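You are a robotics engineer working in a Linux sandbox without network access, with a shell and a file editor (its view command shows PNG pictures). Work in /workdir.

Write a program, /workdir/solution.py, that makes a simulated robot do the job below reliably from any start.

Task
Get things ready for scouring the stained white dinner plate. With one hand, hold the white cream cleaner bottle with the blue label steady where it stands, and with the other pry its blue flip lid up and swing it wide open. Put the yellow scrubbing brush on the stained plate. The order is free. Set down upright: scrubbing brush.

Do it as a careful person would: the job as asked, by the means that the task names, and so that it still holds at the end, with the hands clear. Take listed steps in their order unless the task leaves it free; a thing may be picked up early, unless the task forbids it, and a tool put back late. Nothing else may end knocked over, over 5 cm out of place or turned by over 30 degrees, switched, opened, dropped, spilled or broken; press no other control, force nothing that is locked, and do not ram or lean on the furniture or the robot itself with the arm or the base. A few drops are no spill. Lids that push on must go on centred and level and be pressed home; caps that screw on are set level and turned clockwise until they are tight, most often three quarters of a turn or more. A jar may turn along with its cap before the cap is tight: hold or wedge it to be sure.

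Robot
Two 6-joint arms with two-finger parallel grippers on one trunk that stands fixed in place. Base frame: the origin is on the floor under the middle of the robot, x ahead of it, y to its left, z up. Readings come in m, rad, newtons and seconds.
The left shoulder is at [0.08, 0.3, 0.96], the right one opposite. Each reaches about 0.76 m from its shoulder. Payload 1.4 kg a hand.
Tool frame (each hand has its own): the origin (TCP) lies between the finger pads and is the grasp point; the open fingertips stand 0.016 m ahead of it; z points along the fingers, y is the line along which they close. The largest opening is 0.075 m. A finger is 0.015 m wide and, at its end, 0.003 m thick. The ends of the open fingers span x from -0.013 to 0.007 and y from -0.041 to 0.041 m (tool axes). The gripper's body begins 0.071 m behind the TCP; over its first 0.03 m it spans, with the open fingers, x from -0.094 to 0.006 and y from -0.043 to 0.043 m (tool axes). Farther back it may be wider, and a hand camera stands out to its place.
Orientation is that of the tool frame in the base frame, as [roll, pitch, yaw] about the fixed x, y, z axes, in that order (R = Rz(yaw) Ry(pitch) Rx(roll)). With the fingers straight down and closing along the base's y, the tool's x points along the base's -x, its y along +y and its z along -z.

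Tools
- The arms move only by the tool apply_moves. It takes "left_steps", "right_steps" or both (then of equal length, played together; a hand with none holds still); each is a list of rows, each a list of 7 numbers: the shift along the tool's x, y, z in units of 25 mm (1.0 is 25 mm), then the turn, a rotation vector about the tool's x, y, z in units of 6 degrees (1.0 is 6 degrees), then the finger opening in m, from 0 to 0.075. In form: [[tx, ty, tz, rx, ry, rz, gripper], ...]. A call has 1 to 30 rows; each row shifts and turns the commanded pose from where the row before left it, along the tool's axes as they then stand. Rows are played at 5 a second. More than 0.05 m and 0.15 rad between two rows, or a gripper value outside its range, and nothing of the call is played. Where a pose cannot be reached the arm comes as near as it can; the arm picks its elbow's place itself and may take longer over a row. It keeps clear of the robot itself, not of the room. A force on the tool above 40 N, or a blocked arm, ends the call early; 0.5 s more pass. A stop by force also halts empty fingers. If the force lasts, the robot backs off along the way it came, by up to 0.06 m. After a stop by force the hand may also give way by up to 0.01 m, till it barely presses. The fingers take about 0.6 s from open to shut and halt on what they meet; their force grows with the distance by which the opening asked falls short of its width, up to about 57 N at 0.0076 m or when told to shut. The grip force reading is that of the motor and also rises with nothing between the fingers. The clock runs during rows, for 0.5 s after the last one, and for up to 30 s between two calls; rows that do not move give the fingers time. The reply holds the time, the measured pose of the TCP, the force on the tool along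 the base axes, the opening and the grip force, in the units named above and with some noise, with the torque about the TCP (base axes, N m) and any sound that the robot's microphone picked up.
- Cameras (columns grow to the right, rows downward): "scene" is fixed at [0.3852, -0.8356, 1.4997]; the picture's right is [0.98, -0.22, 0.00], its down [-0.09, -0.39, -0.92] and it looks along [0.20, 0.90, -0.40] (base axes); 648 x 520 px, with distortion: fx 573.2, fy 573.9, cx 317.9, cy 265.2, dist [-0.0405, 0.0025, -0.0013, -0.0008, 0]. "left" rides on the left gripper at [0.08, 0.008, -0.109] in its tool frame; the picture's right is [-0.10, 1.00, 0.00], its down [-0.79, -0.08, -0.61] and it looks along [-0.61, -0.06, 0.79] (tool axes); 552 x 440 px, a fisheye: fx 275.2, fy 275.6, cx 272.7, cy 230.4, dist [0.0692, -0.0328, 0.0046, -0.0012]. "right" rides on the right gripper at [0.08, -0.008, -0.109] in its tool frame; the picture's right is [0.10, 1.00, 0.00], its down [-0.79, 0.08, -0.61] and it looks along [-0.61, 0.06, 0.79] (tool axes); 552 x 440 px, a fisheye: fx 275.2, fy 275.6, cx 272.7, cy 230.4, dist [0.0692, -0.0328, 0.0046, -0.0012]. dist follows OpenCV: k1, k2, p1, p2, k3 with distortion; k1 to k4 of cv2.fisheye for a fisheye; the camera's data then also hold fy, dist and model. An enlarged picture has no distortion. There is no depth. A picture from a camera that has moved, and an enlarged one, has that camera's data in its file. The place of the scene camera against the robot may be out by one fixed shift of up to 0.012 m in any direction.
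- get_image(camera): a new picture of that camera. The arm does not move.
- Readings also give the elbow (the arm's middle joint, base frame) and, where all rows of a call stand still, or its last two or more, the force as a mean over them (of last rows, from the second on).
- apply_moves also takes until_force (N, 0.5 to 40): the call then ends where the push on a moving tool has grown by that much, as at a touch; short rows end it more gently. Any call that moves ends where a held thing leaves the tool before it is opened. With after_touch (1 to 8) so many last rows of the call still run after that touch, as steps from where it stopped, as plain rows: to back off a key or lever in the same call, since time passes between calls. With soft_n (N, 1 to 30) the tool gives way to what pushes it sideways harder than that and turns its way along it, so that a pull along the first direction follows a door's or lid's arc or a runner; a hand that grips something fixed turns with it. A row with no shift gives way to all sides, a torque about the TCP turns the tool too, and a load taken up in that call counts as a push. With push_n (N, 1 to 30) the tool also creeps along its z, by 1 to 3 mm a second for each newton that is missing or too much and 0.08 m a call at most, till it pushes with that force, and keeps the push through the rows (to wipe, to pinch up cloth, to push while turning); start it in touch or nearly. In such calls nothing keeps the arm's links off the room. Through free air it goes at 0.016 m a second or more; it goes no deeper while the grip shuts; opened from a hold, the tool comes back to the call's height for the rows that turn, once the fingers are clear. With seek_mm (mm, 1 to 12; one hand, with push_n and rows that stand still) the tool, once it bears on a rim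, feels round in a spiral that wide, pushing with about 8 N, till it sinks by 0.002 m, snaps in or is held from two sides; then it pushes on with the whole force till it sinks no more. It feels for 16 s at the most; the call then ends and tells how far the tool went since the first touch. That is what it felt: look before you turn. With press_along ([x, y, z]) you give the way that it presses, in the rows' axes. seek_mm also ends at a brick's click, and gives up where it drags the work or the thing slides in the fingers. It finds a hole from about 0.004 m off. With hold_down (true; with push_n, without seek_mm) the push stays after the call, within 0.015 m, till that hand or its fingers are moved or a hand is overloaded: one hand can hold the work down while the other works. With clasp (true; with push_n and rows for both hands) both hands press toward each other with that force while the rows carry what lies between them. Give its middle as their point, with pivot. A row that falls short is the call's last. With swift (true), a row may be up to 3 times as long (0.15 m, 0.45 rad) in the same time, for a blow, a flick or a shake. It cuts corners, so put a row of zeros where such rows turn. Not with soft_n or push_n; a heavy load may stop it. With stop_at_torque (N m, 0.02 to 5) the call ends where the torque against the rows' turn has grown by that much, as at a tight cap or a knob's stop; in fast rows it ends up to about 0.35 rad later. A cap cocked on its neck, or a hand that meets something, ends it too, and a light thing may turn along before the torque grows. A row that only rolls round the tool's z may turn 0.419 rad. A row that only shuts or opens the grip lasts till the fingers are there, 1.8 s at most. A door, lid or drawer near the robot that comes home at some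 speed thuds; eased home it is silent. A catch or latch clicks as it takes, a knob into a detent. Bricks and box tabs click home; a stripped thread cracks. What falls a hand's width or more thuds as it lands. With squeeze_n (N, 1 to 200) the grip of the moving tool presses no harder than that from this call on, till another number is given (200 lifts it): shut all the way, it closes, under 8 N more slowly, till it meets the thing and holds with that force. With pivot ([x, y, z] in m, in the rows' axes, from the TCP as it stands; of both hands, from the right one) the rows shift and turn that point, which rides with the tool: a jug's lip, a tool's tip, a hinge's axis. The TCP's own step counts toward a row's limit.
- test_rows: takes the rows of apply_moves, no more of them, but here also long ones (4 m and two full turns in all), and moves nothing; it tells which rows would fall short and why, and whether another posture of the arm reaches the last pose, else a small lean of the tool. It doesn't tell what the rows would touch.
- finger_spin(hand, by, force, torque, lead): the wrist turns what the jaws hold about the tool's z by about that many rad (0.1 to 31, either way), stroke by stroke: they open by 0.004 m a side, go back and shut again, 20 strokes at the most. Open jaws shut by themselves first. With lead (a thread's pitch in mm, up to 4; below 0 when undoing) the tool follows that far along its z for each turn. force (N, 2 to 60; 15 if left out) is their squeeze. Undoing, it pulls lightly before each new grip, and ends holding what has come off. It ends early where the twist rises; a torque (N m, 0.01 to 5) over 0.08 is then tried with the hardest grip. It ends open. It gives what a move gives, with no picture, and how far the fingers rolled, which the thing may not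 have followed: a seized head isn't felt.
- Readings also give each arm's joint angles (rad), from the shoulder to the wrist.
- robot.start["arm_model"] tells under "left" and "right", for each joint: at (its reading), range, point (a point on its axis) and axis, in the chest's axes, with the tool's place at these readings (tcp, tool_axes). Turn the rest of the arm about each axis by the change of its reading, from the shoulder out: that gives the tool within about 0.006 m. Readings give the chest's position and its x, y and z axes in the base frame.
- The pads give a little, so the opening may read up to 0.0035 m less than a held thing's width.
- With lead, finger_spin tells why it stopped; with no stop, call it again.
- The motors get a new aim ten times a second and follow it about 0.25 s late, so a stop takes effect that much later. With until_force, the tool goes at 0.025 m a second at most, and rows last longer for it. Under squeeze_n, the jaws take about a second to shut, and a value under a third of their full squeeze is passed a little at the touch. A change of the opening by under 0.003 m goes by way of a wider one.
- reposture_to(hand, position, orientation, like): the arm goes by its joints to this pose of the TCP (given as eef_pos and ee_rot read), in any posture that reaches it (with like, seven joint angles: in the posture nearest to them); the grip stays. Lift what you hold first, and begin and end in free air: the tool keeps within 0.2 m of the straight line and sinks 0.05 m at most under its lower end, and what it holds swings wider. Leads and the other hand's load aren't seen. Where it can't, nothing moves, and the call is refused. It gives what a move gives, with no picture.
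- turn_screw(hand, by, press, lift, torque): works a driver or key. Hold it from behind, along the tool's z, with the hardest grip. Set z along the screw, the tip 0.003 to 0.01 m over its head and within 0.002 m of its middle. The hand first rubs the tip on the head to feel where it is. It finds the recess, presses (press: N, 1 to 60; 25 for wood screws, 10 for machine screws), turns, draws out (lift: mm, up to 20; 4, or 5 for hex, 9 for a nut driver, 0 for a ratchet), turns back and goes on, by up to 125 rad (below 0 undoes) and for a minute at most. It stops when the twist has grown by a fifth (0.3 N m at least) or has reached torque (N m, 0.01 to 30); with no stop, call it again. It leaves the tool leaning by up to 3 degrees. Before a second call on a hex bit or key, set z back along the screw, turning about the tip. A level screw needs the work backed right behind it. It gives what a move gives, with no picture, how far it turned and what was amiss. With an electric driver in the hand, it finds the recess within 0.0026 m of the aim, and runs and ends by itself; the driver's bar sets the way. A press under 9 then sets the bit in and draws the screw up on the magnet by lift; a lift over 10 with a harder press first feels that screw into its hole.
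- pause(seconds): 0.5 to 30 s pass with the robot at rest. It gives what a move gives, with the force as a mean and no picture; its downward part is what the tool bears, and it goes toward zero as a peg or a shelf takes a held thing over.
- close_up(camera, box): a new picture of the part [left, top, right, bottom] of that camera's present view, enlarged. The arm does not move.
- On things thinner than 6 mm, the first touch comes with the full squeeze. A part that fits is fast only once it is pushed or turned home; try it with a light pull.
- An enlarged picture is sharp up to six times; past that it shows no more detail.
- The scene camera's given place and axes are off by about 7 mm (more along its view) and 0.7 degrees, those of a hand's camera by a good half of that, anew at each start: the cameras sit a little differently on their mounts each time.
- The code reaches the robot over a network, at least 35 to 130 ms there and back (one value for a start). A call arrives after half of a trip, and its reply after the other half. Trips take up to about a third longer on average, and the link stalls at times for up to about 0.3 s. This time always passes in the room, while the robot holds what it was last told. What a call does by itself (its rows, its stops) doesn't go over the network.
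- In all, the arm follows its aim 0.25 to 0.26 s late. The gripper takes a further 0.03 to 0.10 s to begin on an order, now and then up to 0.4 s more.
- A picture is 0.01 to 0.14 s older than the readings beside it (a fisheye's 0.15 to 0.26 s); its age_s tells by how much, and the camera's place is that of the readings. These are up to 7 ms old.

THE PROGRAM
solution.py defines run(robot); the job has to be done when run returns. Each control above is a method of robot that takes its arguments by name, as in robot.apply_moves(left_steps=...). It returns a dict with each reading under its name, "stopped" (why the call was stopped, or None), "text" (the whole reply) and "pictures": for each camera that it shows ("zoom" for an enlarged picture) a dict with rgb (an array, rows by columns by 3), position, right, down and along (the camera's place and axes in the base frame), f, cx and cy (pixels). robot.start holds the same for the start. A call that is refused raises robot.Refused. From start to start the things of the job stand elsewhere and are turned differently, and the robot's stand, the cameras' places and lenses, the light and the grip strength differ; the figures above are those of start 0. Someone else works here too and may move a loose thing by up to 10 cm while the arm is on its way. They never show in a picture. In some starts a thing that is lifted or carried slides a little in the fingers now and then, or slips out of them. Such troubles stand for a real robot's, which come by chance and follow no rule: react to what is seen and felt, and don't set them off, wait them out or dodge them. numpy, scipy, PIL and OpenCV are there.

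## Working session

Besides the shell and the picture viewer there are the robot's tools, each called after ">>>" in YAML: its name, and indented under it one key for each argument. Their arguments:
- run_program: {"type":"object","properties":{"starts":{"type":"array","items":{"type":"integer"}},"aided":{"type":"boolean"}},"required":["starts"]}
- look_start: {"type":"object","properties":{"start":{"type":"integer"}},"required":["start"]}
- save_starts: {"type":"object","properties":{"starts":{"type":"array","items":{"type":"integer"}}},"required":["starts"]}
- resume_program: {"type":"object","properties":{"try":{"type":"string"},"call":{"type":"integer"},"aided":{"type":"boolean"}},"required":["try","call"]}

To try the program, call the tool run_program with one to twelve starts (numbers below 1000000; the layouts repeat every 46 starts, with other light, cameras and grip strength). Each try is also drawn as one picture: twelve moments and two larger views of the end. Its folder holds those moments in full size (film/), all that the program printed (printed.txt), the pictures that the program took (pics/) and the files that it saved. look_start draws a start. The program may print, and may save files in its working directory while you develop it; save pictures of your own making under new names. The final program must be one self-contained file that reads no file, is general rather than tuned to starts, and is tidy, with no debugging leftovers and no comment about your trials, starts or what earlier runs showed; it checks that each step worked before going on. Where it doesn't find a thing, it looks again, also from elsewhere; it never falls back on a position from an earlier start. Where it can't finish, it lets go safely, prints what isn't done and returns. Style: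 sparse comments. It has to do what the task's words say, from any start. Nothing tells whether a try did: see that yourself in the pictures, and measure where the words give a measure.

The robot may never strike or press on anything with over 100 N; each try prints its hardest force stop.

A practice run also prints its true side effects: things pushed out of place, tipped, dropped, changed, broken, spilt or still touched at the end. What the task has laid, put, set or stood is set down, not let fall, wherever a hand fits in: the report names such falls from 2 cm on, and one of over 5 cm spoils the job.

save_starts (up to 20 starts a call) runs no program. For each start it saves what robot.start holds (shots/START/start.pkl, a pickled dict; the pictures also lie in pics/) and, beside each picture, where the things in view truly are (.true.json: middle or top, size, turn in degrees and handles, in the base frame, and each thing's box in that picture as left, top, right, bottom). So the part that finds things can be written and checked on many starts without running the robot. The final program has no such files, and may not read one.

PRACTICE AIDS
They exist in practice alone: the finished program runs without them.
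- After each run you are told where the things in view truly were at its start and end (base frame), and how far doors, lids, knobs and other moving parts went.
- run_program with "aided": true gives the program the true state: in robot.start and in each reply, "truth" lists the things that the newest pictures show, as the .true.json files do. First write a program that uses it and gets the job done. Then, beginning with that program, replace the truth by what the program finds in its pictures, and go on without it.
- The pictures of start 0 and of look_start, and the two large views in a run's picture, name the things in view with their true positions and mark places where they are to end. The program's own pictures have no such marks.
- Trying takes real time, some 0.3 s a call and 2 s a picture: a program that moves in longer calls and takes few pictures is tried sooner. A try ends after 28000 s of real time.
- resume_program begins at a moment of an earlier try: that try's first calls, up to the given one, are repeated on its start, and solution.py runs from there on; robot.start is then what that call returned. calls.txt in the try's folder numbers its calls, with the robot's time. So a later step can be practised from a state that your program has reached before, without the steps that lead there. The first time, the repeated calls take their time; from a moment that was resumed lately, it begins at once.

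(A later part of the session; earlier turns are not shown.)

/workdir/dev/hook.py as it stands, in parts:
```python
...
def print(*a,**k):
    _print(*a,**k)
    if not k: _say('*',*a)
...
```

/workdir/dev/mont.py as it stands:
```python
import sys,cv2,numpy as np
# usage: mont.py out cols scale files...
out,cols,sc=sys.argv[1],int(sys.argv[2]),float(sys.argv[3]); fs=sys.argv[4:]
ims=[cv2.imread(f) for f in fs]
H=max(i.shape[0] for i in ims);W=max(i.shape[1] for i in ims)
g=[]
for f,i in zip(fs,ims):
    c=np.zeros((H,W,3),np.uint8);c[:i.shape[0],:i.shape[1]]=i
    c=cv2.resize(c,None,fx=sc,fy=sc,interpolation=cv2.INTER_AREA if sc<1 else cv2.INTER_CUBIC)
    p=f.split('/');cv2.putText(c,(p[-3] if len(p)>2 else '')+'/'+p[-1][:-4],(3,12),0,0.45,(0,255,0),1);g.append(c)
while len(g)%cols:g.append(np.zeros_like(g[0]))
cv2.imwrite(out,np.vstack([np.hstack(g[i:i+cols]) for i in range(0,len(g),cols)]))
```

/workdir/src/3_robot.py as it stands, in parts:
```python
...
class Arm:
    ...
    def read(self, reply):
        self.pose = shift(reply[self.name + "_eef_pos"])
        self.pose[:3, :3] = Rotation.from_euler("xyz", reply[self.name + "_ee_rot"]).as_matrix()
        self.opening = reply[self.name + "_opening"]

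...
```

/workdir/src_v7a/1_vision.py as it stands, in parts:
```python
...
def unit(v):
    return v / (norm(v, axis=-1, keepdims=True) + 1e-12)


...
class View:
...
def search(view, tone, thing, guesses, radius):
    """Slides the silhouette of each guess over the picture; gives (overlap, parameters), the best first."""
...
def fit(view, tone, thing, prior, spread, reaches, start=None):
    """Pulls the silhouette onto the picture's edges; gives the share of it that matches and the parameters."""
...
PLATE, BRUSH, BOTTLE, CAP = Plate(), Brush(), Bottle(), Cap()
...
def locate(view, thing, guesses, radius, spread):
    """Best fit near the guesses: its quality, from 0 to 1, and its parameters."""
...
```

```bash
cd /workdir; grep "Bottle.* 0.04$\|plan \|slide\|Plate" runs/069_start1185/dbg.txt | cut -c1-120 | tail -48; r=runs/069_start1183; q=runs/069_start1157; python dev/mont.py dev/m.png 4 0.5 $r/fit47.jpg $r/fit48.jpg $r/fit50.jpg $r/fit51.jpg $q/fit35.jpg $q/fit36.jpg $q/fit38.jpg $q/fit39.jpg runs/069_start1185/fit01.jpg runs/069_start1185/fit102.jpg runs/069_start1185/fit116.jpg runs/069_start1185/fit91.jpg;  grep "fit3[2-9]" $q/dbg.txt | cut -c1-120
```

```text
fit14 c29 Plate q0.76 [773 -282 900|0.2 -0.1 -0.6] true [770 -293 900|0.0 0.0 -90.0] S 0.04
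fit15 c31 Bottle q0.89 [617 2 1099|-0.4 -0.6 -6.8|-0] true [616 -5 1106|0.0 0.0 -10.0|-0] S 0.04
plan brush 5.2 -1 h24 t29 r36 w60 [763 -282 911|0.0 0.0 -18.5|0]
fit29 c67 Plate q0.67 [773 -281 901|0.3 -0.1 -21.2] true [770 -293 900|0.0 0.0 -90.0] S 0.11
fit31 c86 Plate q0.64 [773 -282 900|0.2 -0.0 -0.7] true [770 -293 900|0.0 0.0 -90.0] S 0.04
fit32 c88 Bottle q0.89 [617 2 1099|-0.3 -0.6 -6.9|-0] true [616 -5 1106|0.0 0.0 -10.0|-0] S 0.04
plan hold 9.5 -1 h7 t4 r0 z-89
fit90 c342 Plate q0.67 [773 -282 900|0.2 -0.0 -0.5] true [770 -293 900|0.0 0.0 -90.0] S 0.04
fit91 c344 Bottle q0.81 [603 34 1109|-1.2 -0.6 6.1|153] true [606 11 1106|0.0 0.0 5.0|150] S 0.04
  slide [-1.2  7.4  2.3] [-1.5 -0.1  0.6]
fit99 c378 Plate q0.66 [773 -282 900|0.2 -0.0 -0.6] true [770 -293 900|0.0 0.0 -90.0] S 0.04
fit100 c380 Bottle q0.86 [624 -5 1100|-0.4 -0.6 -3.7|151] true [623 -13 1106|0.0 0.0 -7.0|150] S 0.04
plan brush 1.2 -1 h0 t25 r0 w60 [763 -282 911|0.0 0.0 1.5|0]
fit122 c423 Plate q0.71 [771 -281 900|0.2 -0.0 19.4] true [769 -293 900|0.0 0.0 -90.0] S 0.11
fit124 c439 Plate q0.68 [771 -281 900|0.3 -0.0 -0.3] true [769 -293 900|0.0 0.0 -90.0] S 0.04
fit125 c441 Bottle q0.86 [623 -3 1100|-0.7 -0.6 356.0|150] true [623 -13 1106|0.0 0.0 -7.0|150] S 0.04
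plan brush 1.2 -1 h0 t25 r0 w60 [761 -281 911|0.0 0.0 1.5|0]
fit147 c484 Plate q0.68 [771 -280 900|0.3 -0.0 -0.3] true [768 -293 900|0.0 0.0 -90.0] S 0.11
fit149 c503 Plate q0.69 [771 -281 900|0.3 -0.0 -0.4] true [768 -293 900|0.0 0.0 -90.0] S 0.04
fit150 c505 Bottle q0.87 [624 -4 1100|-0.6 -0.6 356.0|150] true [623 -13 1106|0.0 0.0 -7.0|150] S 0.04
plan brush 1.2 -1 h0 t25 r0 w60 [771 -281 911|0.0 0.0 1.6|0]
fit172 c544 Plate q0.70 [770 -281 900|0.2 -0.0 -21.4] true [768 -293 900|0.0 0.0 -90.0] S 0.11
fit174 c565 Plate q0.67 [771 -281 900|0.3 -0.0 -0.0] true [768 -293 900|0.0 0.0 -90.0] S 0.04
fit175 c567 Bottle q0.87 [624 -5 1100|-0.6 -0.6 -3.6|150] true [623 -13 1106|0.0 0.0 -7.0|150] S 0.04
plan centre 0.0 -1 h0 t25 r0 w60 [771 -281 911|0.0 0.0 1.5|0]
  slide [-1.5 -9.3 -0.1] [1.7 0.3 0.4]
fit197 c607 Plate q0.57 [809 -262 901|0.2 0.1 0.5] true [807 -276 900|0.0 0.0 -83.0] S 0.04
fit198 c608 Plate q0.18 [244 -849 905|-0.2 0.0 3.2] true [807 -276 900|0.0 0.0 -83.0] S 0.04
fit199 c609 Plate q0.35 [247 -388 946|0.1 1.1 2.1] true [807 -276 900|0.0 0.0 -83.0] S 0.04
fit200 c610 Plate q0.32 [263 -449 905|0.3 0.1 2.6] true [807 -276 900|0.0 0.0 -83.0] S 0.04
fit201 c612 Plate q0.51 [763 -304 897|0.7 1.7 0.3] true [807 -276 900|0.0 0.0 -83.0] H 0.04
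fit202 c613 Plate q0.52 [662 520 931|-2.3 0.4 3.0] true [807 -276 900|0.0 0.0 -83.0] H 0.04
fit203 c614 Plate q0.55 [795 -353 880|-0.3 1.4 -2.1] true [807 -276 900|0.0 0.0 -83.0] H 0.04
fit204 c615 Plate q0.52 [761 -303 898|0.8 1.6 -1.8] true [807 -276 900|0.0 0.0 -83.0] H 0.04
fit205 c617 Plate q0.84 [804 -283 880|0.8 2.4 1.7] true [807 -276 900|0.0 0.0 -83.0] H 0.04
fit206 c619 Bottle q0.87 [624 -4 1099|-0.6 -0.6 356.0|150] true [623 -13 1106|0.0 0.0 -7.0|150] S 0.04
plan centre 0.1 -1 h0 t20 r0 w60 [804 -283 911|0.0 0.0 1.3|0]
  slide [0.5 4.8 0.2] [-1.3 -0.3  0.7]
fit214 c656 Plate q0.58 [797 -252 907|0.4 0.3 0.9] true [802 -279 900|0.0 0.0 -81.0] S 0.04
fit215 c657 Plate q0.57 [797 -252 907|0.4 0.3 -0.5] true [802 -279 900|0.0 0.0 -81.0] S 0.04
fit216 c658 Plate q0.24 [258 -869 901|1.0 -0.3 5.6] true [802 -279 900|0.0 0.0 -81.0] S 0.04
fit217 c659 Plate q0.33 [247 -386 945|-0.1 1.4 1.0] true [802 -279 900|0.0 0.0 -81.0] S 0.04
fit218 c661 Plate q0.49 [742 -284 908|1.5 1.0 -3.6] true [802 -279 900|0.0 0.0 -81.0] H 0.04
fit219 c662 Plate q0.52 [663 520 930|-1.9 0.2 9.4] true [802 -279 900|0.0 0.0 -81.0] H 0.04
fit220 c663 Plate q0.51 [742 -283 908|1.6 1.0 -3.7] true [802 -279 900|0.0 0.0 -81.0] H 0.04
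fit221 c664 Plate q0.38 [664 -164 945|1.3 3.8 -1.6] true [802 -279 900|0.0 0.0 -81.0] H 0.04
fit222 c666 Plate q0.86 [799 -286 881|0.8 2.4 1.1] true [802 -279 900|0.0 0.0 -81.0] H 0.04
fit223 c668 Bottle q0.87 [624 -4 1091|-0.5 -0.6 356.2|150] true [623 -13 1106|0.0 0.0 -7.0|150] S 0.04
fit32 c173 Cap q0.53 [610 132 1110|-0.5 -0.0 312.8|0] true [620 137 1106|0.0 0.0 -46.0|-0] H 
fit33 c180 Cap q0.63 [610 131 1110|-0.6 0.3 312.9|0] true [620 137 1106|0.0 0.0 -46.0|-0] H 
fit34 c187 Cap q0.63 [612 132 1110|-0.8 0.6 313.0|0] true [620 137 1106|0.0 0.0 -46.0|-0] H 
fit35 c194 Cap q0.66 [613 132 1110|-0.8 0.2 313.0|0] true [620 137 1106|0.0 0.0 -46.0|-0] H 
fit36 c198 Cap q0.69 [604 126 1111|-0.6 -0.3 313.3|0] true [619 137 1106|0.0 0.0 -46.0|-0] H 
fit37 c198 Cap q0.69 [604 126 1111|-0.6 -0.3 313.3|0] true [619 137 1106|0.0 0.0 -46.0|-0] H 
fit38 c205 Cap q0.31 [607 125 1109|-0.5 -0.1 313.9|0] true [620 136 1106|0.0 0.0 -46.0|-0] H 
fit39 c205 Cap q0.32 [618 130 1111|1.2 -1.9 313.1|6] true [620 136 1106|0.0 0.0 -46.0|-0] H 
```

View /workdir/dev/m.png

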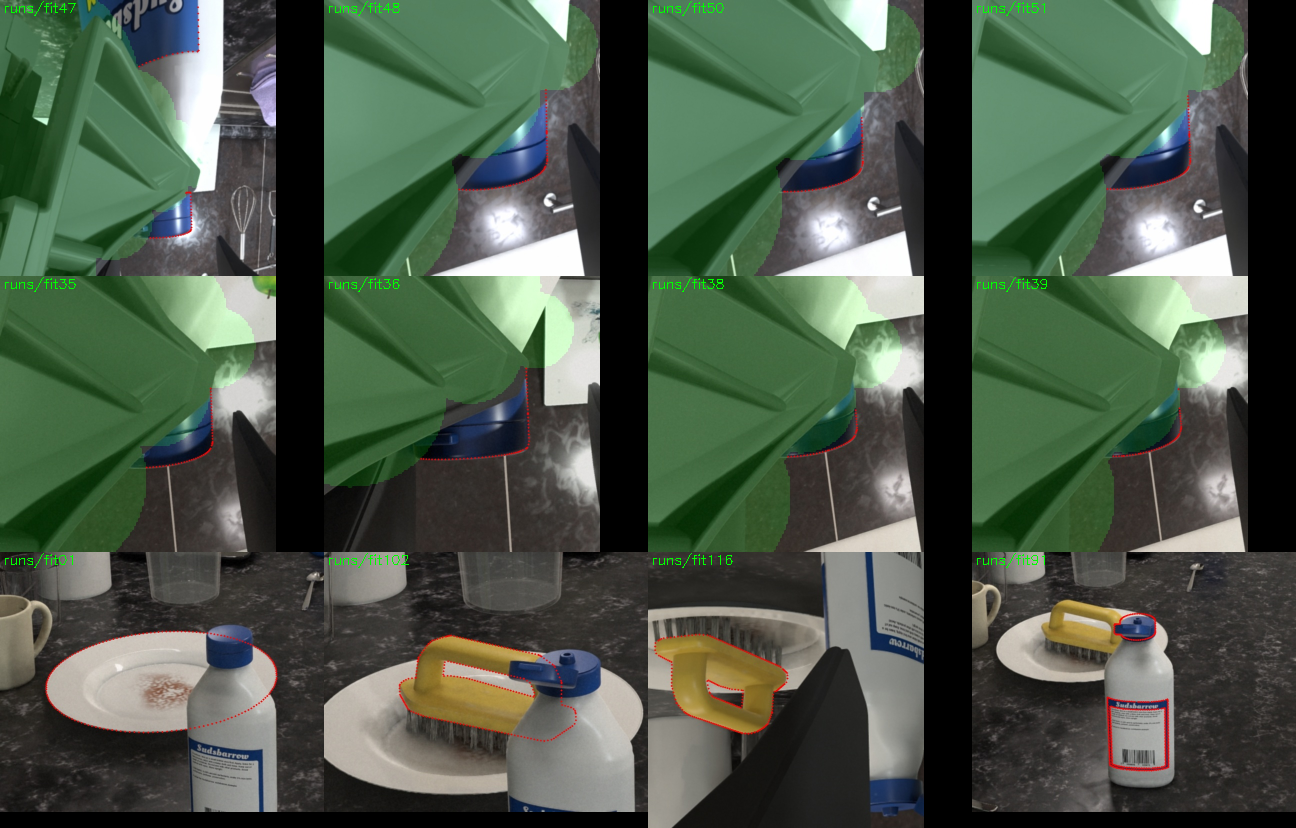

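```bash
cd /workdir; cat dev/refit.py | head -30; cat > dev/t72.py <<'E'
import re,glob,sys,pickle,numpy as np,os
os.environ['OMP_NUM_THREADS']='1'
from multiprocessing import Pool
src=''.join(open(f).read() for f in sorted(glob.glob('src/[0-9]*.py')));exec(src)
def load(d,n):
    v,name,g,r,sp,q,x,t=pickle.load(open(f'{d}/fit{n}.pkl','rb'));V=View.__new__(View);V.__dict__=v;V.rgb=V.rgb.astype(np.float32);V.clear=V.clear.astype(np.float32);return V,g,q,x,t
def job(d):
    out=[];last=None;caps=[];z=None
    for l in open(d+'/dbg.txt'):
        m=re.match(r'plan hold [\d.]+ (-?\d) h(-?\d+) t(-?\d+) r-?\d+ z(-?\d+)',l)
        if m: z=int(m[4])
        m=re.match(r'fit(\d+) c\d+ (\w+) .* H',l)
        if m and m[2]=='Bottle' and not caps: last=m[1]
        if m and m[2]=='Cap': caps.append(m[1])
        if 'jaws' in l and caps: break
    if not caps or z is None: return None
    x0=load(d,last)[3];res=[]
    for s in (0.008,0.003,0.0015,0.0008):
        x=x0.copy()
        for n in caps:
            V,g,q,_,t=load(d,n);q,x=locate(V,CAP,[np.r_[x[:6],0]],0.012,[s]*3+[1.5,1.5,2,0.2])
        ray=unit(x0[:3]-V.pos);e=(x-x0)[:3]*1000;res.append((q,e@ray,e[2]))
    return d[5:],z,len(caps),V.clear.mean(),res
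if __name__=='__main__':
    ds=[d for d in sorted(glob.glob('runs/06[5-9]_*')) if os.path.exists(d+'/dbg.txt')]
    for r in Pool(8).map(job,ds):
        if r: print('%-14s z%d n%d'%r[:3],' | '.join('q%.2f d%5.1f z%4.1f'%a for a in r[4]))
E
nproc; time python dev/t72.py
```

```text
from util import *
def getfit(d,n):
    dd,name,guesses,radius,spread,q,x,t=pickle.load(open(f'{d}/fit{n:02d}.pkl','rb'))
    v=View.__new__(View);v.__dict__.update(dd);v.rgb=v.rgb.astype(np.float32);v.clear=np.float32(dd.get('clear',np.ones(v.rgb.shape[:2])))
    return v,dict(Cap=CAP,Bottle=BOTTLE,Brush=BRUSH,Plate=PLATE)[name],guesses,radius,spread,q,x,t
def f(x): return '-' if x is None else '[%.1f %.1f %.1f|%.1f %.1f %.1f'%(*x[:3]*1000,*x[3:6])+('|%.0f]'%x[6] if len(x)>6 else ']')
if __name__=='__main__':
    d=sys.argv[1] if '/' in sys.argv[1] else sorted(glob.glob('runs/*_start'+sys.argv[1]))[-1];ims=[]
    for n in map(int,sys.argv[2:]):
        v,th,g,r,sp,q0,x0,t=getfit(d,n);q,x=locate(v,th,g,r,sp);print(n,th.name,'%.2f'%q0,f(x0),'-> %.2f'%q,f(x),f(t));ims.append(overlay(v,th,x))
    sheet(ims,4,(400,320),sys.argv[2:])
2
065_start835   z-34 n5 q0.60 d 26.4 z11.2 | q0.57 d -6.6 z-3.1 | q0.58 d -5.6 z-2.6 | q0.57 d -2.9 z-1.2
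065_start855   z-34 n1 q0.57 d -1.3 z-1.0 | q0.57 d -1.0 z-0.9 | q0.57 d -0.5 z-0.7 | q0.58 d -0.3 z-0.6
065_start861   z-34 n5 q0.78 d  3.6 z-0.0 | q0.77 d -0.6 z-0.5 | q0.77 d -0.2 z-0.4 | q0.77 d -0.1 z-0.4
065_start881   z-34 n5 q0.70 d-13.3 z-8.0 | q0.71 d -8.1 z-6.5 | q0.73 d -3.3 z-5.2 | q0.73 d -0.9 z-4.5
065_start901   z-34 n5 q0.79 d -4.0 z-0.6 | q0.79 d -4.0 z-0.6 | q0.79 d -4.0 z-0.6 | q0.79 d -3.4 z-0.3
065_start907   z-34 n2 q0.82 d -3.7 z 0.2 | q0.81 d -3.7 z 0.2 | q0.82 d -3.1 z 0.3 | q0.80 d -1.0 z 0.5
065_start927   z-34 n5 q0.57 d-10.1 z-4.6 | q0.58 d -9.0 z-4.2 | q0.60 d -5.3 z-2.4 | q0.62 d -1.7 z-0.6
065_start947   z-34 n2 q0.79 d -2.2 z-1.3 | q0.79 d -1.9 z-1.2 | q0.79 d -0.9 z-0.9 | q0.78 d -0.4 z-0.7
065_start953   z-34 n3 q0.69 d -6.7 z-1.5 | q0.70 d -2.1 z-0.8 | q0.71 d -0.7 z-0.6 | q0.71 d -0.3 z-0.5
065_start973   z-34 n5 q0.65 d -9.0 z-4.6 | q0.65 d -8.9 z-4.6 | q0.64 d -6.8 z-3.6 | q0.64 d -1.7 z-1.0
065_start993   z-34 n5 q0.66 d-11.3 z-4.1 | q0.67 d -7.9 z-3.2 | q0.68 d -3.1 z-1.8 | q0.69 d -0.9 z-1.1
065_start999   z-34 n5 q0.74 d -5.5 z-0.1 | q0.74 d -1.1 z 0.3 | q0.74 d -0.4 z 0.3 | q0.74 d -0.2 z 0.3
066_start1020  z-107 n5 q0.73 d -3.1 z-1.8 | q0.74 d -3.1 z-1.8 | q0.74 d -3.1 z-1.9 | q0.74 d -2.9 z-1.7
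066_start1037  z-89 n2 q0.93 d -4.6 z-1.0 | q0.93 d -4.6 z-1.0 | q0.93 d -4.5 z-0.9 | q0.94 d -4.1 z-0.7
066_start1039  z-34 n5 q0.77 d  7.8 z 2.2 | q0.79 d -4.2 z-1.2 | q0.79 d -4.3 z-1.2 | q0.77 d -1.7 z-0.3
066_start1045  z-34 n5 q0.77 d-19.0 z-3.7 | q0.81 d -2.3 z-2.2 | q0.82 d -0.5 z-2.0 | q0.81 d -0.0 z-1.9
066_start1047  z-89 n5 q0.90 d -4.1 z-1.8 | q0.90 d -4.1 z-1.8 | q0.90 d -4.1 z-1.8 | q0.90 d -4.1 z-1.8
066_start1050  z-32 n2 q0.79 d -1.3 z-2.4 | q0.79 d -1.4 z-2.4 | q0.79 d -1.6 z-2.4 | q0.78 d -1.9 z-2.4
066_start1052  z-34 n2 q0.69 d -4.5 z-2.1 | q0.69 d -2.3 z-1.5 | q0.69 d -0.5 z-1.0 | q0.69 d  0.1 z-0.8
066_start1085  z-34 n4 q0.70 d -6.7 z-2.4 | q0.70 d -6.3 z-2.2 | q0.70 d -5.9 z-2.1 | q0.71 d -2.8 z-0.6
066_start1096  z-32 n2 q0.86 d -1.8 z-1.7 | q0.86 d -1.8 z-1.7 | q0.86 d -1.8 z-1.7 | q0.86 d -1.8 z-1.7
066_start861   z-34 n4 q0.69 d -5.9 z-1.8 | q0.70 d -1.5 z-0.9 | q0.71 d -0.1 z-0.6 | q0.71 d -0.0 z-0.6
066_start901   z-34 n3 q0.86 d -4.1 z-1.8 | q0.86 d -4.0 z-1.7 | q0.86 d -4.0 z-1.7 | q0.85 d -3.1 z-1.3
066_start907   z-34 n3 q0.85 d -2.6 z 0.1 | q0.85 d -2.6 z 0.1 | q0.85 d -2.6 z 0.1 | q0.84 d -2.3 z 0.1
069_start1085  z-34 n2 q0.81 d -4.7 z-1.4 | q0.81 d -4.3 z-1.2 | q0.81 d -3.8 z-1.0 | q0.80 d -3.1 z-0.7
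069_start1154  z-107 n3 q0.93 d -2.5 z 1.1 | q0.93 d -2.5 z 1.1 | q0.93 d -2.4 z 1.1 | q0.94 d -2.4 z 1.2
069_start1157  z-34 n5 q0.66 d -8.7 z-8.3 | q0.68 d -3.6 z-6.9 | q0.70 d -1.0 z-6.2 | q0.71 d  0.1 z-5.8
069_start1158  z-107 n4 q0.74 d -2.2 z-0.5 | q0.74 d -2.2 z-0.6 | q0.74 d -2.2 z-0.6 | q0.74 d -2.1 z-0.5
069_start1175  z-34 n3 q0.96 d -3.2 z-1.8 | q0.96 d -3.1 z-1.8 | q0.96 d -3.2 z-1.8 | q0.96 d -3.2 z-1.8
069_start1177  z-34 n4 q0.84 d -2.4 z-1.6 | q0.82 d -4.1 z-2.2 | q0.83 d -3.6 z-2.0 | q0.83 d -1.2 z-1.2
069_start1183  z-34 n4 q0.66 d-12.1 z-4.4 | q0.66 d -6.4 z-2.6 | q0.67 d -2.5 z-1.5 | q0.67 d -0.9 z-1.0
069_start1185  z-89 n5 q0.85 d  1.4 z-0.9 | q0.85 d  1.3 z-0.9 | q0.86 d  1.3 z-0.9 | q0.87 d  1.2 z-1.0
069_start1188  z-32 n2 q0.86 d -6.2 z-2.2 | q0.86 d -6.2 z-2.2 | q0.86 d -5.9 z-2.0 | q0.89 d -4.7 z-1.1
069_start1190  z-34 n5 q0.66 d -5.4 z-3.2 | q0.67 d -3.9 z-2.8 | q0.68 d -1.5 z-2.1 | q0.68 d -0.2 z-1.8
069_start1223  z-34 n2 q0.89 d -4.2 z-1.7 | q0.89 d -4.2 z-1.6 | q0.89 d -4.1 z-1.6 | q0.91 d -3.0 z-1.3
069_start1269  z-34 n4 q0.83 d -3.7 z-2.2 | q0.83 d -3.8 z-2.2 | q0.84 d -2.9 z-2.0 | q0.85 d -0.8 z-1.5
real	0m13.508s
user	0m24.950s
sys	0m0.512s
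```

```bash
cd /workdir; cat > dev/t73.py <<'E'
import re,glob,sys,pickle,os
os.environ['OMP_NUM_THREADS']='1'
import numpy as np
from multiprocessing import Pool
src=''.join(open(f).read() for f in sorted(glob.glob('src/[0-9]*.py')));exec(src)
cv2.setNumThreads(1)
def load(d,n):
    v,name,g,r,sp,q,x,t=pickle.load(open(f'{d}/fit{n}.pkl','rb'));V=View.__new__(View);V.__dict__=v;V.rgb=V.rgb.astype(np.float32);V.clear=V.clear.astype(np.float32);return V,g,r,q,x,t
def lid(view,x,angles,s,ln):
    fits=[locate(view,CAP,[np.r_[x[:6],a]],0.012,[s]*3+[ln,ln,2,2 if a>8 else 0.2]) for a in angles]
    return max(fits,key=lambda it:it[0]-0.002*min(abs(it[1][6]-x[6]),35))
def job(d):
    last=None;caps=[];seen=set()
    for l in open(d+'/dbg.txt'):
        m=re.match(r'fit(\d+) c(\d+) (\w+) .* H',l)
        if m and m[3]=='Bottle':
            if caps: break
            last=m[1]
        if m and m[3]=='Cap' and m[2] not in seen: caps.append(m[1]);seen.add(m[2])
    if not caps: return None
    x0=load(d,last)[4];res=[]
    for s,ln in ((0.008,1.5),(0.002,1.5),(0.0012,1.5),(0.0012,0.7)):
        x=x0.copy();E=[];Q=[];P=[]
        for n in caps:
            V,g,r,_,_,t=load(d,n)
            if len(r)==1: r=[x[6] if abs(x[6]-t[6])<15 else r[0]];a=r[0]
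            else: a=g[0][6]
            q,x=lid(V,np.r_[x[:6],a],r,s,ln);E.append(abs(x[6]-t[6]));Q.append(q);P.append((x-t)[:3]*1000)
        res.append((np.mean(Q),np.mean(E),max(E),np.linalg.norm(np.std(P,0))))
    return d[5:],len(caps),res
if __name__=='__main__':
    ds=[d for d in sorted(glob.glob('runs/06[69]_*')) if os.path.exists(d+'/dbg.txt')];R=[]
    for r in Pool(2).map(job,ds,1):
        if r: print('%-14s n%2d'%r[:2],' | '.join('q%.2f e%4.1f m%4.1f p%4.1f'%a for a in r[2]));R.append(r[2])
    print(np.mean(R,0).round(2))
E
time python dev/t73.py
```

```text
066_start1020  n27 q0.84 e 1.6 m 4.6 p 2.2 | q0.84 e 1.3 m 4.7 p 2.1 | q0.84 e 1.2 m 4.7 p 2.1 | q0.84 e 1.6 m 4.8 p 2.1
066_start1037  n16 q0.91 e 1.6 m 3.7 p 2.6 | q0.92 e 2.5 m 6.3 p 2.5 | q0.91 e 2.5 m 7.1 p 2.2 | q0.91 e 2.7 m 7.7 p 2.3
066_start1039  n20 q0.74 e 2.2 m 7.7 p 6.8 | q0.73 e 1.6 m 7.6 p 1.4 | q0.73 e 1.5 m 7.7 p 1.3 | q0.73 e 1.7 m 6.0 p 1.3
066_start1045  n18 q0.81 e 2.0 m 6.2 p 6.3 | q0.82 e 2.0 m 6.2 p 1.6 | q0.82 e 2.0 m 5.9 p 1.6 | q0.81 e 1.5 m 4.7 p 1.5
066_start1047  n49 q0.84 e 4.4 m16.2 p 4.6 | q0.83 e 4.7 m21.4 p 4.4 | q0.74 e 5.1 m21.0 p 6.0 | q0.74 e 5.1 m21.4 p 5.9
066_start1050  n24 q0.80 e 4.3 m12.9 p 3.2 | q0.80 e 4.1 m13.0 p 2.6 | q0.79 e 3.4 m 9.2 p 2.2 | q0.80 e 2.4 m 8.2 p 2.3
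066_start1052  n16 q0.76 e 2.1 m 4.1 p 2.7 | q0.76 e 4.8 m 9.4 p 1.9 | q0.76 e 4.5 m 9.4 p 1.7 | q0.75 e 4.5 m 9.4 p 2.1
066_start1085  n26 q0.76 e 1.5 m 8.0 p 8.8 | q0.76 e 1.6 m 8.0 p 8.0 | q0.76 e 1.4 m 5.7 p 7.5 | q0.71 e 2.9 m 9.3 p 7.2
066_start1096  n20 q0.85 e 3.8 m 7.8 p 2.9 | q0.84 e 3.9 m 7.9 p 2.6 | q0.84 e 3.8 m 7.7 p 2.2 | q0.85 e 1.5 m 6.2 p 2.0
066_start861   n20 q0.78 e 1.4 m 3.8 p 2.0 | q0.78 e 1.5 m 3.7 p 1.8 | q0.79 e 1.3 m 3.0 p 1.9 | q0.78 e 1.4 m 3.0 p 1.8
066_start901   n17 q0.86 e 1.9 m 5.7 p 1.1 | q0.86 e 1.9 m 5.7 p 1.1 | q0.86 e 1.7 m 5.7 p 1.1 | q0.86 e 1.7 m 5.6 p 1.1
066_start907   n14 q0.82 e 1.7 m 4.6 p 1.6 | q0.82 e 2.3 m 6.6 p 1.6 | q0.82 e 2.5 m 6.7 p 1.6 | q0.82 e 2.1 m 4.2 p 1.5
069_start1085  n17 q0.85 e 2.3 m 5.9 p 1.0 | q0.85 e 2.2 m 5.9 p 1.0 | q0.85 e 2.2 m 6.0 p 1.0 | q0.85 e 1.8 m 5.1 p 0.9
069_start1154  n18 q0.87 e 2.3 m 6.1 p 7.1 | q0.87 e 2.4 m 6.1 p 6.9 | q0.82 e 3.2 m11.9 p 5.5 | q0.82 e 3.2 m11.8 p 5.5
069_start1157  n 7 q0.59 e 0.0 m 0.0 p 4.2 | q0.61 e 0.0 m 0.0 p 2.4 | q0.62 e 0.0 m 0.1 p 2.6 | q0.62 e 0.0 m 0.1 p 2.4
069_start1158  n32 q0.83 e 2.9 m 6.6 p 1.7 | q0.83 e 2.8 m 6.9 p 1.6 | q0.83 e 2.7 m 6.8 p 1.6 | q0.83 e 2.6 m 4.9 p 1.6
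069_start1175  n18 q0.90 e 3.2 m11.1 p 2.8 | q0.89 e 2.8 m 7.9 p 2.1 | q0.89 e 2.5 m 7.4 p 2.0 | q0.89 e 3.1 m10.3 p 2.0
069_start1177  n22 q0.86 e 1.8 m 6.5 p 1.8 | q0.86 e 2.0 m 6.4 p 1.6 | q0.86 e 1.9 m 6.4 p 1.4 | q0.86 e 1.9 m 6.3 p 1.4
069_start1183  n21 q0.76 e 2.4 m16.8 p15.0 | q0.77 e 3.4 m 7.4 p12.2 | q0.73 e 3.1 m36.6 p11.9 | q0.63 e 5.1 m11.9 p11.8
069_start1185  n38 q0.84 e 3.6 m16.4 p 5.4 | q0.84 e 2.7 m16.5 p 5.2 | q0.83 e 2.3 m17.8 p 5.1 | q0.83 e 3.0 m22.7 p 5.0
069_start1188  n17 q0.84 e 2.1 m 7.3 p 2.3 | q0.83 e 1.6 m 4.5 p 2.0 | q0.83 e 1.9 m 5.0 p 1.9 | q0.84 e 1.8 m 7.9 p 1.9
069_start1190  n27 q0.75 e 0.9 m 6.5 p 4.2 | q0.75 e 0.8 m 6.3 p 2.8 | q0.75 e 0.4 m 2.1 p 2.2 | q0.75 e 1.1 m 4.1 p 2.3
069_start1223  n18 q0.88 e 2.1 m 6.2 p 1.6 | q0.88 e 2.1 m 6.2 p 1.4 | q0.88 e 2.2 m 6.2 p 1.4 | q0.88 e 2.0 m 6.1 p 1.4
069_start1269  n31 q0.81 e 1.9 m 8.4 p 2.1 | q0.81 e 1.9 m 8.4 p 1.7 | q0.81 e 1.9 m 8.2 p 1.7 | q0.81 e 1.8 m 7.4 p 1.8
[[0.81 2.25 7.63 3.92]
 [0.82 2.36 7.63 3.03]
 [0.81 2.3  8.68 2.91]
 [0.8  2.36 7.88 2.88]]
real	2m37.253s
user	4m37.830s
sys	0m0.966s
```

```bash
cd /workdir; awk '/c115 jaws/,/c253 jaws/' runs/069_start1185/dbg.txt | cut -c1-115 | sed 's/true //; s/ H.*//' ; r=runs/069_start1185; python dev/mont.py dev/m.png 4 0.5 $r/fit4[6-9].jpg $r/fit5[2-9].jpg
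```

```text
  c115 jaws right (0, 40) 0.0463 [-0.2  0.5  0.2] [-0.2 -0.   0.1]
  hold right spare 102.3 seen-known [  5. -10.   2.] open 0.0463 [0.2 0.5 0.3] [-0.1  0.1  0.1]
fit45 c120 Bottle q0.78 [621 -1 1100|-0.6 -1.8 -8.3|-0] [616 -6 1106|0.0 0.0 -9.0|-0]
  settle left 2 [ 0.7  1.3 -0.8] [-0.3  0.1  0. ] stretch [ 1. -1. -0.]
fit46 c125 Bottle q0.74 [624 1 1101|0.4 -1.6 -7.4|-0] [616 -6 1106|0.0 0.0 -9.0|-0]
  settle left 1 [-0.8 -1.   0.6] [0.1 0.  0.1] stretch [ 2. -0. -1.]
fit47 c128 Bottle q0.76 [625 1 1102|0.1 -1.7 -6.4|-0] [616 -5 1106|0.0 0.0 -9.0|-0]
  settle left 3 [ 0.8  5.9 -2.7] [-1.1  0.2  0.5] stretch [-14. -16.  -2.]
fit48 c135 Cap q0.85 [623 -1 1100|3.4 -1.9 -6.5|-0] [616 -7 1106|1.0 0.0 -10.0|-0]
  settle left 3 [ 0.3  5.2 -3.1] [ 0.3 -0.2 -0.1] stretch [-20. -20.  -2.]
fit49 c142 Cap q0.85 [622 -0 1101|2.4 -1.6 -6.6|-0] [616 -7 1106|1.0 0.0 -10.0|-0]
  settle left 3 [ 1.1  5.2 -3.7] [ 0.5 -0.  -0.3] stretch [-20. -20.   2.]
fit50 c149 Cap q0.85 [622 -1 1101|2.7 -1.7 -6.6|-0] [616 -7 1106|1.0 0.0 -10.0|-0]
  settle left 3 [-0.2  4.9 -3.3] [ 0.5 -0.3 -0.1] stretch [-20. -20.   0.]
fit51 c156 Cap q0.85 [622 -1 1101|2.3 -1.5 -6.6|-0] [616 -7 1106|1.0 0.0 -10.0|-0]
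  settle left 3 [-0.2  5.1 -4.1] [0.2 0.3 0.1] stretch [-20. -21.  -1.]
fit52 c163 Cap q0.85 [622 -1 1101|2.3 -1.1 -6.5|-0] [616 -7 1106|1.0 0.0 -10.0|-0]
  c164 jaws left (0, 200) 0.0392 [ 2.  -1.1  0.7] [ 1.2  0.  -0.7]
fit53 c167 Cap q0.69 [626 8 1095|2.1 -0.9 -7.1|17] [612 0 1106|0.0 0.0 -9.0|23]
fit54 c167 Cap q0.69 [626 8 1095|2.1 -0.9 -7.1|17] [612 0 1106|0.0 0.0 -9.0|23]
  settle left 3 [ 1.7  5.5 -2.8] [-0.   0.1  0.1] stretch [-19. -21.   5.]
fit55 c174 Cap q0.67 [627 -4 1103|5.6 -0.2 -8.0|12] [616 -4 1106|4.0 0.0 -7.0|-0]
fit56 c174 Cap q0.89 [626 -1 1103|3.7 2.8 -8.1|-0] [616 -4 1106|4.0 0.0 -7.0|-0]
  settle left 3 [  2.5 -11.5  -4.2] [ 1.  -0.1 -0.3] stretch [ 0.  0. -1.]
fit57 c181 Cap q0.89 [623 4 1103|1.8 0.7 -8.6|-0] [615 -3 1106|1.0 0.0 -6.0|-0]
  settle left 1 [-0.1 -1.  -1.4] [ 0.2  0.1 -0.1] stretch [ 2. -1. -1.]
fit58 c184 Cap q0.92 [624 6 1102|1.5 -0.0 -7.9|-0] [615 -3 1106|1.0 0.0 -6.0|-0]
  settle left 3 [-1.3  0.6  0.2] [-0.1 -0.5  0. ] stretch [ 1. -1. -5.]
fit59 c191 Cap q0.92 [623 7 1101|1.2 -0.2 -7.7|-0] [615 -2 1106|1.0 0.0 -6.0|-0]
  c192 jaws left (0, 200) 0.0388 [ 0.7 -1.2 -0.1] [ 0.5  0.  -0.2]
fit60 c195 Cap q0.76 [628 12 1097|2.3 -0.8 -8.7|24] [612 5 1106|2.0 0.0 -4.0|30]
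  settle left 1 [0.  0.  0.4] [ 0.1 -0.3  0.6] stretch [ 1. -1. -5.]
fit61 c198 Cap q0.62 [627 4 1104|3.9 -0.7 -8.5|21] [612 5 1106|2.0 0.0 -4.0|-0]
fit62 c198 Cap q0.92 [624 13 1102|2.2 1.4 -9.5|-0] [612 5 1106|2.0 0.0 -4.0|-0]
  settle left 1 [ 0.9 -1.2 -0.4] [ 0.1  0.5 -0.9] stretch [ 1. -1. -4.]
fit63 c201 Cap q0.91 [625 13 1103|1.9 1.7 -8.7|-0] [612 5 1106|2.0 0.0 -4.0|-0]
  settle left 1 [0.7 0.5 0.8] [0.1 0.1 0.7] stretch [ 1. -0. -4.]
fit64 c204 Cap q0.92 [624 12 1102|1.9 1.5 -8.7|-0] [613 5 1106|2.0 0.0 -4.0|-0]
  c205 jaws left (0, 200) 0.0391 [ 1.2 -1.9  0.9] [ 0.6 -0.2 -0.2]
fit65 c208 Cap q0.78 [629 12 1096|5.4 0.2 -7.7|24] [612 6 1106|3.0 0.0 -3.0|24]
  settle left 3 [ 0.2  1.4 -0.9] [-0.   0.1 -0.2] stretch [-4. -6. -2.]
fit66 c215 Cap q0.84 [624 11 1099|9.0 2.0 -6.9|16] [613 5 1106|3.0 0.0 -3.0|8]
  settle left 2 [ 0.5  0.4 -0.7] [-0.   0.3 -0.2] stretch [ 2. -1. -2.]
fit67 c220 Cap q0.87 [625 12 1100|7.5 3.0 -5.5|13] [613 5 1106|3.0 0.0 -3.0|8]
  settle left 3 [-2.6 -0.7 -0.9] [-0.3 -0.1  0.3] stretch [  1.  -1. -12.]
fit68 c227 Cap q0.88 [627 14 1097|7.5 2.3 -4.6|11] [613 6 1106|3.0 0.0 -3.0|8]
  settle left 3 [-5.4 -1.1  0.3] [-0.  -0.2 -0.1] stretch [  4.   0. -27.]
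fit69 c234 Cap q0.89 [627 15 1096|7.0 1.5 -4.3|9] [613 6 1106|2.0 0.0 -3.0|8]
  c235 jaws left (0, 200) 0.0386 [-4.7 -1.9  0.2] [0.2 0.1 0.3]
fit70 c238 Cap q0.80 [628 19 1094|5.9 2.5 -4.1|20] [611 11 1106|3.0 0.0 -1.0|21]
  settle left 3 [-1.7 -1.2 -0.1] [-0.1 -0.1  0.3] stretch [ 2. -0.  8.]
fit71 c245 Cap q0.89 [627 17 1101|4.4 2.1 -4.7|19] [612 9 1106|4.0 0.0 -2.0|20]
  settle left 3 [1.8 0.7 0.7] [-0.2  0.2 -0.5] stretch [1. 1. 6.]
fit72 c252 Cap q0.89 [628 16 1100|5.0 2.0 -4.9|19] [612 9 1106|4.0 0.0 -2.0|20]
  c253 jaws left (0, 10) 0.0398 [ 0.3 -1.  -0.3] [ 0.3  0.2 -0.3]
```

View /workdir/dev/m.png

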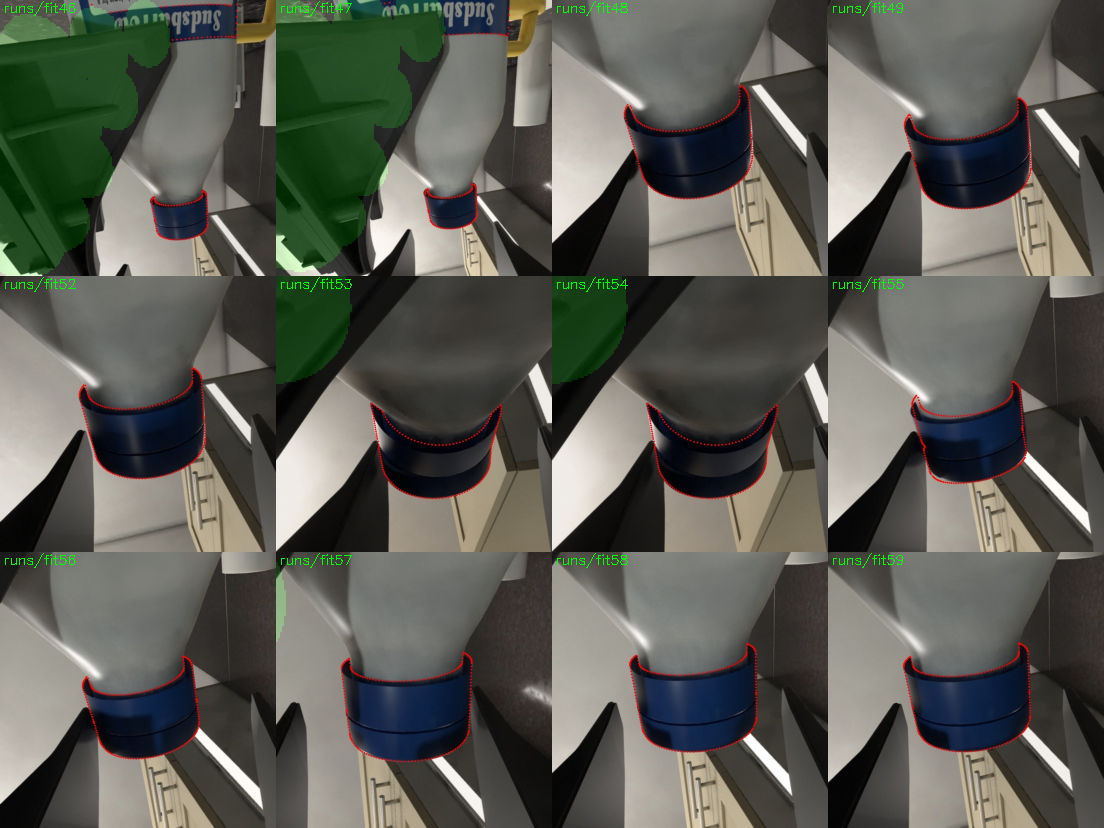

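```bash
cd /workdir; cat > dev/t74.py <<'E'
import re,glob,numpy as np
n=0
for f in sorted(glob.glob('runs/05[4-9]*_start*/dbg.txt')+glob.glob('runs/06*_start*/dbg.txt')):
    plan=None;held=0;S=[];ang=0;lid=False
    for l in open(f):
        if l.startswith('plan'): plan=l[5:].strip();held=0;lid=False
        if '(0, 40)' in l: held=1
        m=re.search(r'Cap q.*?\|(-?\d+)\] true',l)
        if m: ang=int(m[1]);lid=True
        m=re.match(r'  settle (\w+) (\d) \[(.*?)\] \[(.*?)\] stretch \[(.*?)\]',l)
        if m and held:
            e=np.linalg.norm([float(a) for a in m[3].split()]);s=np.array([float(a) for a in m[5].split()])
            if np.linalg.norm(s)>15 or e>4.5: S.append(f'{plan if not S else ""} a{ang} e{e:.0f} s{np.linalg.norm(s):.0f}')
    n+=1
    if S: s=int(f.split('start')[1].split('/')[0]);print(f[5:-8],s%46,*S[:8])
print(n)
E
python dev/t74.py
```

```text
054_start212 28 hold 1.8 -1 h180 t12 r0 z-107 a100 e5 s1
055_start226 42 hold 4.8 1 h0 t12 r0 z-107 a0 e4 s20  a0 e3 s25  a0 e4 s26  a0 e4 s26
055_start229 45 hold 1.6 1 h180 t4 r0 z-89 a50 e5 s8
055_start234 4 hold 3.4 -1 h0 t12 r0 z-107 a24 e5 s3
055_start240 10 hold 5.7 -1 h0 t12 r0 z-107 a34 e5 s5
056_start145 7 hold 14.1 1 h-7 t12 r0 z-107 a142 e11 s11
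056_start173 35 hold 9.9 -1 h7 t4 r0 z-89 a0 e9 s30  a0 e9 s31  a0 e9 s31  a0 e9 s3  a0 e9 s12  a26 e10 s32  a20 e25 s10  a65 e9 s2
056_start263 33 hold 13.7 -1 h108 t-26 r0 z-34 a0 e3 s15  a0 e3 s24  a0 e5 s12  a0 e5 s20
056_start265 35 hold 10.4 -1 h7 t4 r0 z-89 a0 e2 s20  a0 e2 s22  a0 e3 s24  a0 e2 s23  a29 e6 s4
059_start481 21 hold 2.7 1 h180 t12 r0 z-107 a0 e5 s1
060_start562 10 hold 5.7 -1 h0 t12 r0 z-107 a33 e6 s3
060_start577 25 hold 2.5 -1 h0 t4 r0 z-89 a5 e8 s5  a0 e6 s3  a0 e5 s2
060_start579 27 hold 12.9 -1 h120 t-26 r0 z-34 a0 e2 s18  a0 e3 s25  a19 e6 s6
060_start597 45 hold 1.7 1 h180 t12 r0 z-107 a47 e6 s4  a46 e6 s8
065_start855 27 hold 21.8 -1 h108 t-26 r0 z-34 a136 e5 s3
065_start881 7 hold 18.2 -1 h108 t-26 r0 z-34 a0 e6 s7  a0 e5 s3
065_start927 7 hold 18.7 -1 h108 t-26 r0 z-34 a0 e4 s19  a0 e1 s21  a85 e5 s3
065_start973 7 hold 17.8 -1 h108 t-26 r0 z-34 a26 e5 s6
066_start1020 8 hold 5.8 1 h0 t12 r0 z-107 a129 e6 s5
066_start1045 33 hold 16.3 -1 h96 t-26 r0 z-34 a0 e2 s15  a17 e1 s16  a51 e1 s15  a87 e0 s15  a108 e1 s17  a109 e2 s15
066_start1047 35 hold 11.0 -1 h7 t4 r0 z-89 a0 e4 s15  a0 e4 s26  a0 e3 s25  a0 e3 s24  a0 e2 s24  a22 e10 s21  a15 e15 s37  a10 e10 s32
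066_start1050 38 hold 18.4 -1 h48 t-18 r0 z-32 a65 e7 s6
066_start1052 40 hold 13.6 -1 h108 t-26 r0 z-34 a0 e5 s3
069_start1157 7 hold 21.3 -1 h108 t-26 r0 z-34 a0 e3 s22  a0 e3 s26  a0 e9 s25  a8 e2 s21  a29 e6 s2
069_start1158 8 hold 6.9 1 h0 t12 r0 z-107 a77 e7 s2  a131 e5 s7
069_start1177 27 hold 17.5 -1 h108 t-26 r0 z-34 a21 e5 s2
069_start1185 35 hold 9.5 -1 h7 t4 r0 z-89 a0 e7 s21  a0 e6 s28  a0 e6 s28  a0 e6 s28  a0 e7 s29  a17 e6 s29  a0 e12 s1  a11 e6 s27
069_start1190 40 hold 21.5 -1 h108 t-26 r0 z-34 a0 e3 s22  a0 e8 s15  a0 e2 s21  a0 e3 s25  a0 e3 s26  a0 e4 s25  a0 e5 s6
79
```

```bash
cd /workdir; ls runs/*/finger*.png; d=$(dirname $(ls runs/*/finger0.png | tail -1)); python dev/mont.py dev/m.png 2 1.0 $d/finger0.png $d/finger1.png
```

```text
runs/046_start0/finger0.png
runs/046_start0/finger1.png
```

View /workdir/dev/m.png

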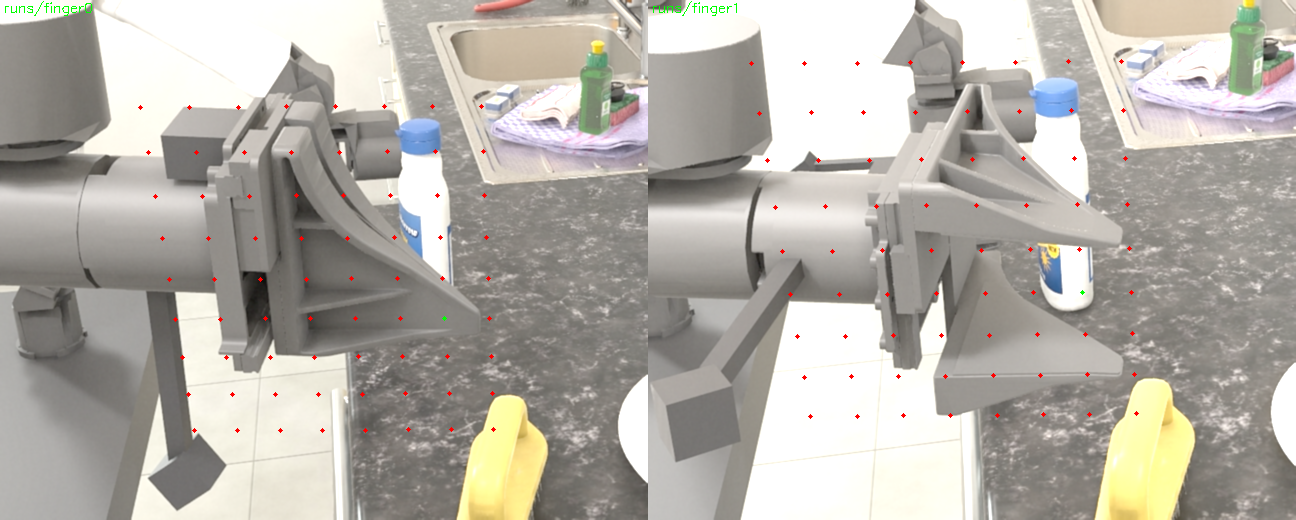

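```bash
cd /workdir; cat dev/data.py | head -30; cat dev/lay.py | head -30; cat dev/t62.py | head -40
```

```text
import glob,json,numpy as np,sys
sys.path.insert(0,'/workdir/dev')
from vis import load
DATA={}
for d in sorted(glob.glob('/workdir/runs/026_*')):
    f=sorted(glob.glob(d+'/pics/*.png'))[3:]
    T={t['name']:t for t in json.load(open(d+'/truth.json'))}
    DATA[int(d.split('start')[1])]=dict(zip(['scene','sB','sS','left','right','lB','lS','rB','rS','lF','rF'],f),T=T)
import json,numpy as np
LAY={}
for s in range(46):
    T={}
    for c in('scene','left','right'):
        for t in json.load(open(f'/workdir/shots/{s}/pics/000_{c}.true.json'))['things']: T.setdefault(t['name'],t)
    LAY[s]=T
def wrap(a): return (a+180)%360-180
if __name__=='__main__':
  for s,T in LAY.items():
    b=T['cream cleaner'];c=np.array(b['centre']);psi=wrap(b['yaw']-90)
    o=f'{s:2d} B({c[0]:.2f},{c[1]:5.2f}) psi{psi:5.0f}'
    for n,g in(('L',1),('R',-1)):
        d=c[:2]-[0.06,0.3*g];a=np.degrees(np.arctan2(d[1],d[0]));o+=f' {n} d{np.hypot(*d):.2f} r{a:4.0f} al{wrap(a-psi-180):5.0f}'
    r=T['scrubbing brush'];p=T['dinner plate']
    o+=f" br({r['centre'][0]:.2f},{r['centre'][1]:5.2f}) {r['yaw']:4.0f} pl({p['centre'][0]:.2f},{p['centre'][1]:5.2f}) dR{np.hypot(p['centre'][0]-.06,p['centre'][1]+.3):.2f}"
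    print(o)
import sys,glob,pickle,numpy as np
sys.dont_write_bytecode=True
sys.path[:0]=['/workdir']
from solution import *
from multiprocessing import Pool
def f(x): return '-' if x is None else '[%.0f %.0f %.0f|%.1f %.1f %.1f'%(*x[:3]*1000,*x[3:6])+('|%.0f]'%x[6] if len(x)>6 else ']')
def one(p):
    dd,name,guesses,radius,spread,q,x,t=pickle.load(open(p,'rb'))
    if name!='Brush' or radius!=0.04 or guesses[0][6]!=0 or q>0.8 or t is None: return None
    v=View.__new__(View);v.__dict__.update(dd);v.rgb=v.rgb.astype(np.float32);v.clear=np.float32(dd.get('clear',np.ones(v.rgb.shape[:2])))
    x=guesses[0];best=(0,None);qs=[]
    for y,doubt in BRUSH.stances(x):
        quality,y=locate(v,BRUSH,turned(y,BRUSH.yaws),0.04,spread)
        doubt+=0.01*max(norm(y[3:5])-10,0)+5*max(abs(y[2]-x[2])-2.5*spread[2],0);qs.append(round(quality-doubt,2))
        best=max(best,(quality-doubt,y),key=lambda i:i[0])
        if best[0]>0.8:break
    return f'{p} {[float(a) for a in qs]} -> {f(best[1])} true {f(t)}'
if __name__=='__main__':
    ps=sorted(glob.glob('runs/0[56]*/fit*.pkl'));print(len(ps))
    with Pool(6) as P:
        for o in P.imap(one,ps,8):
            if o: print(o,flush=True)
```

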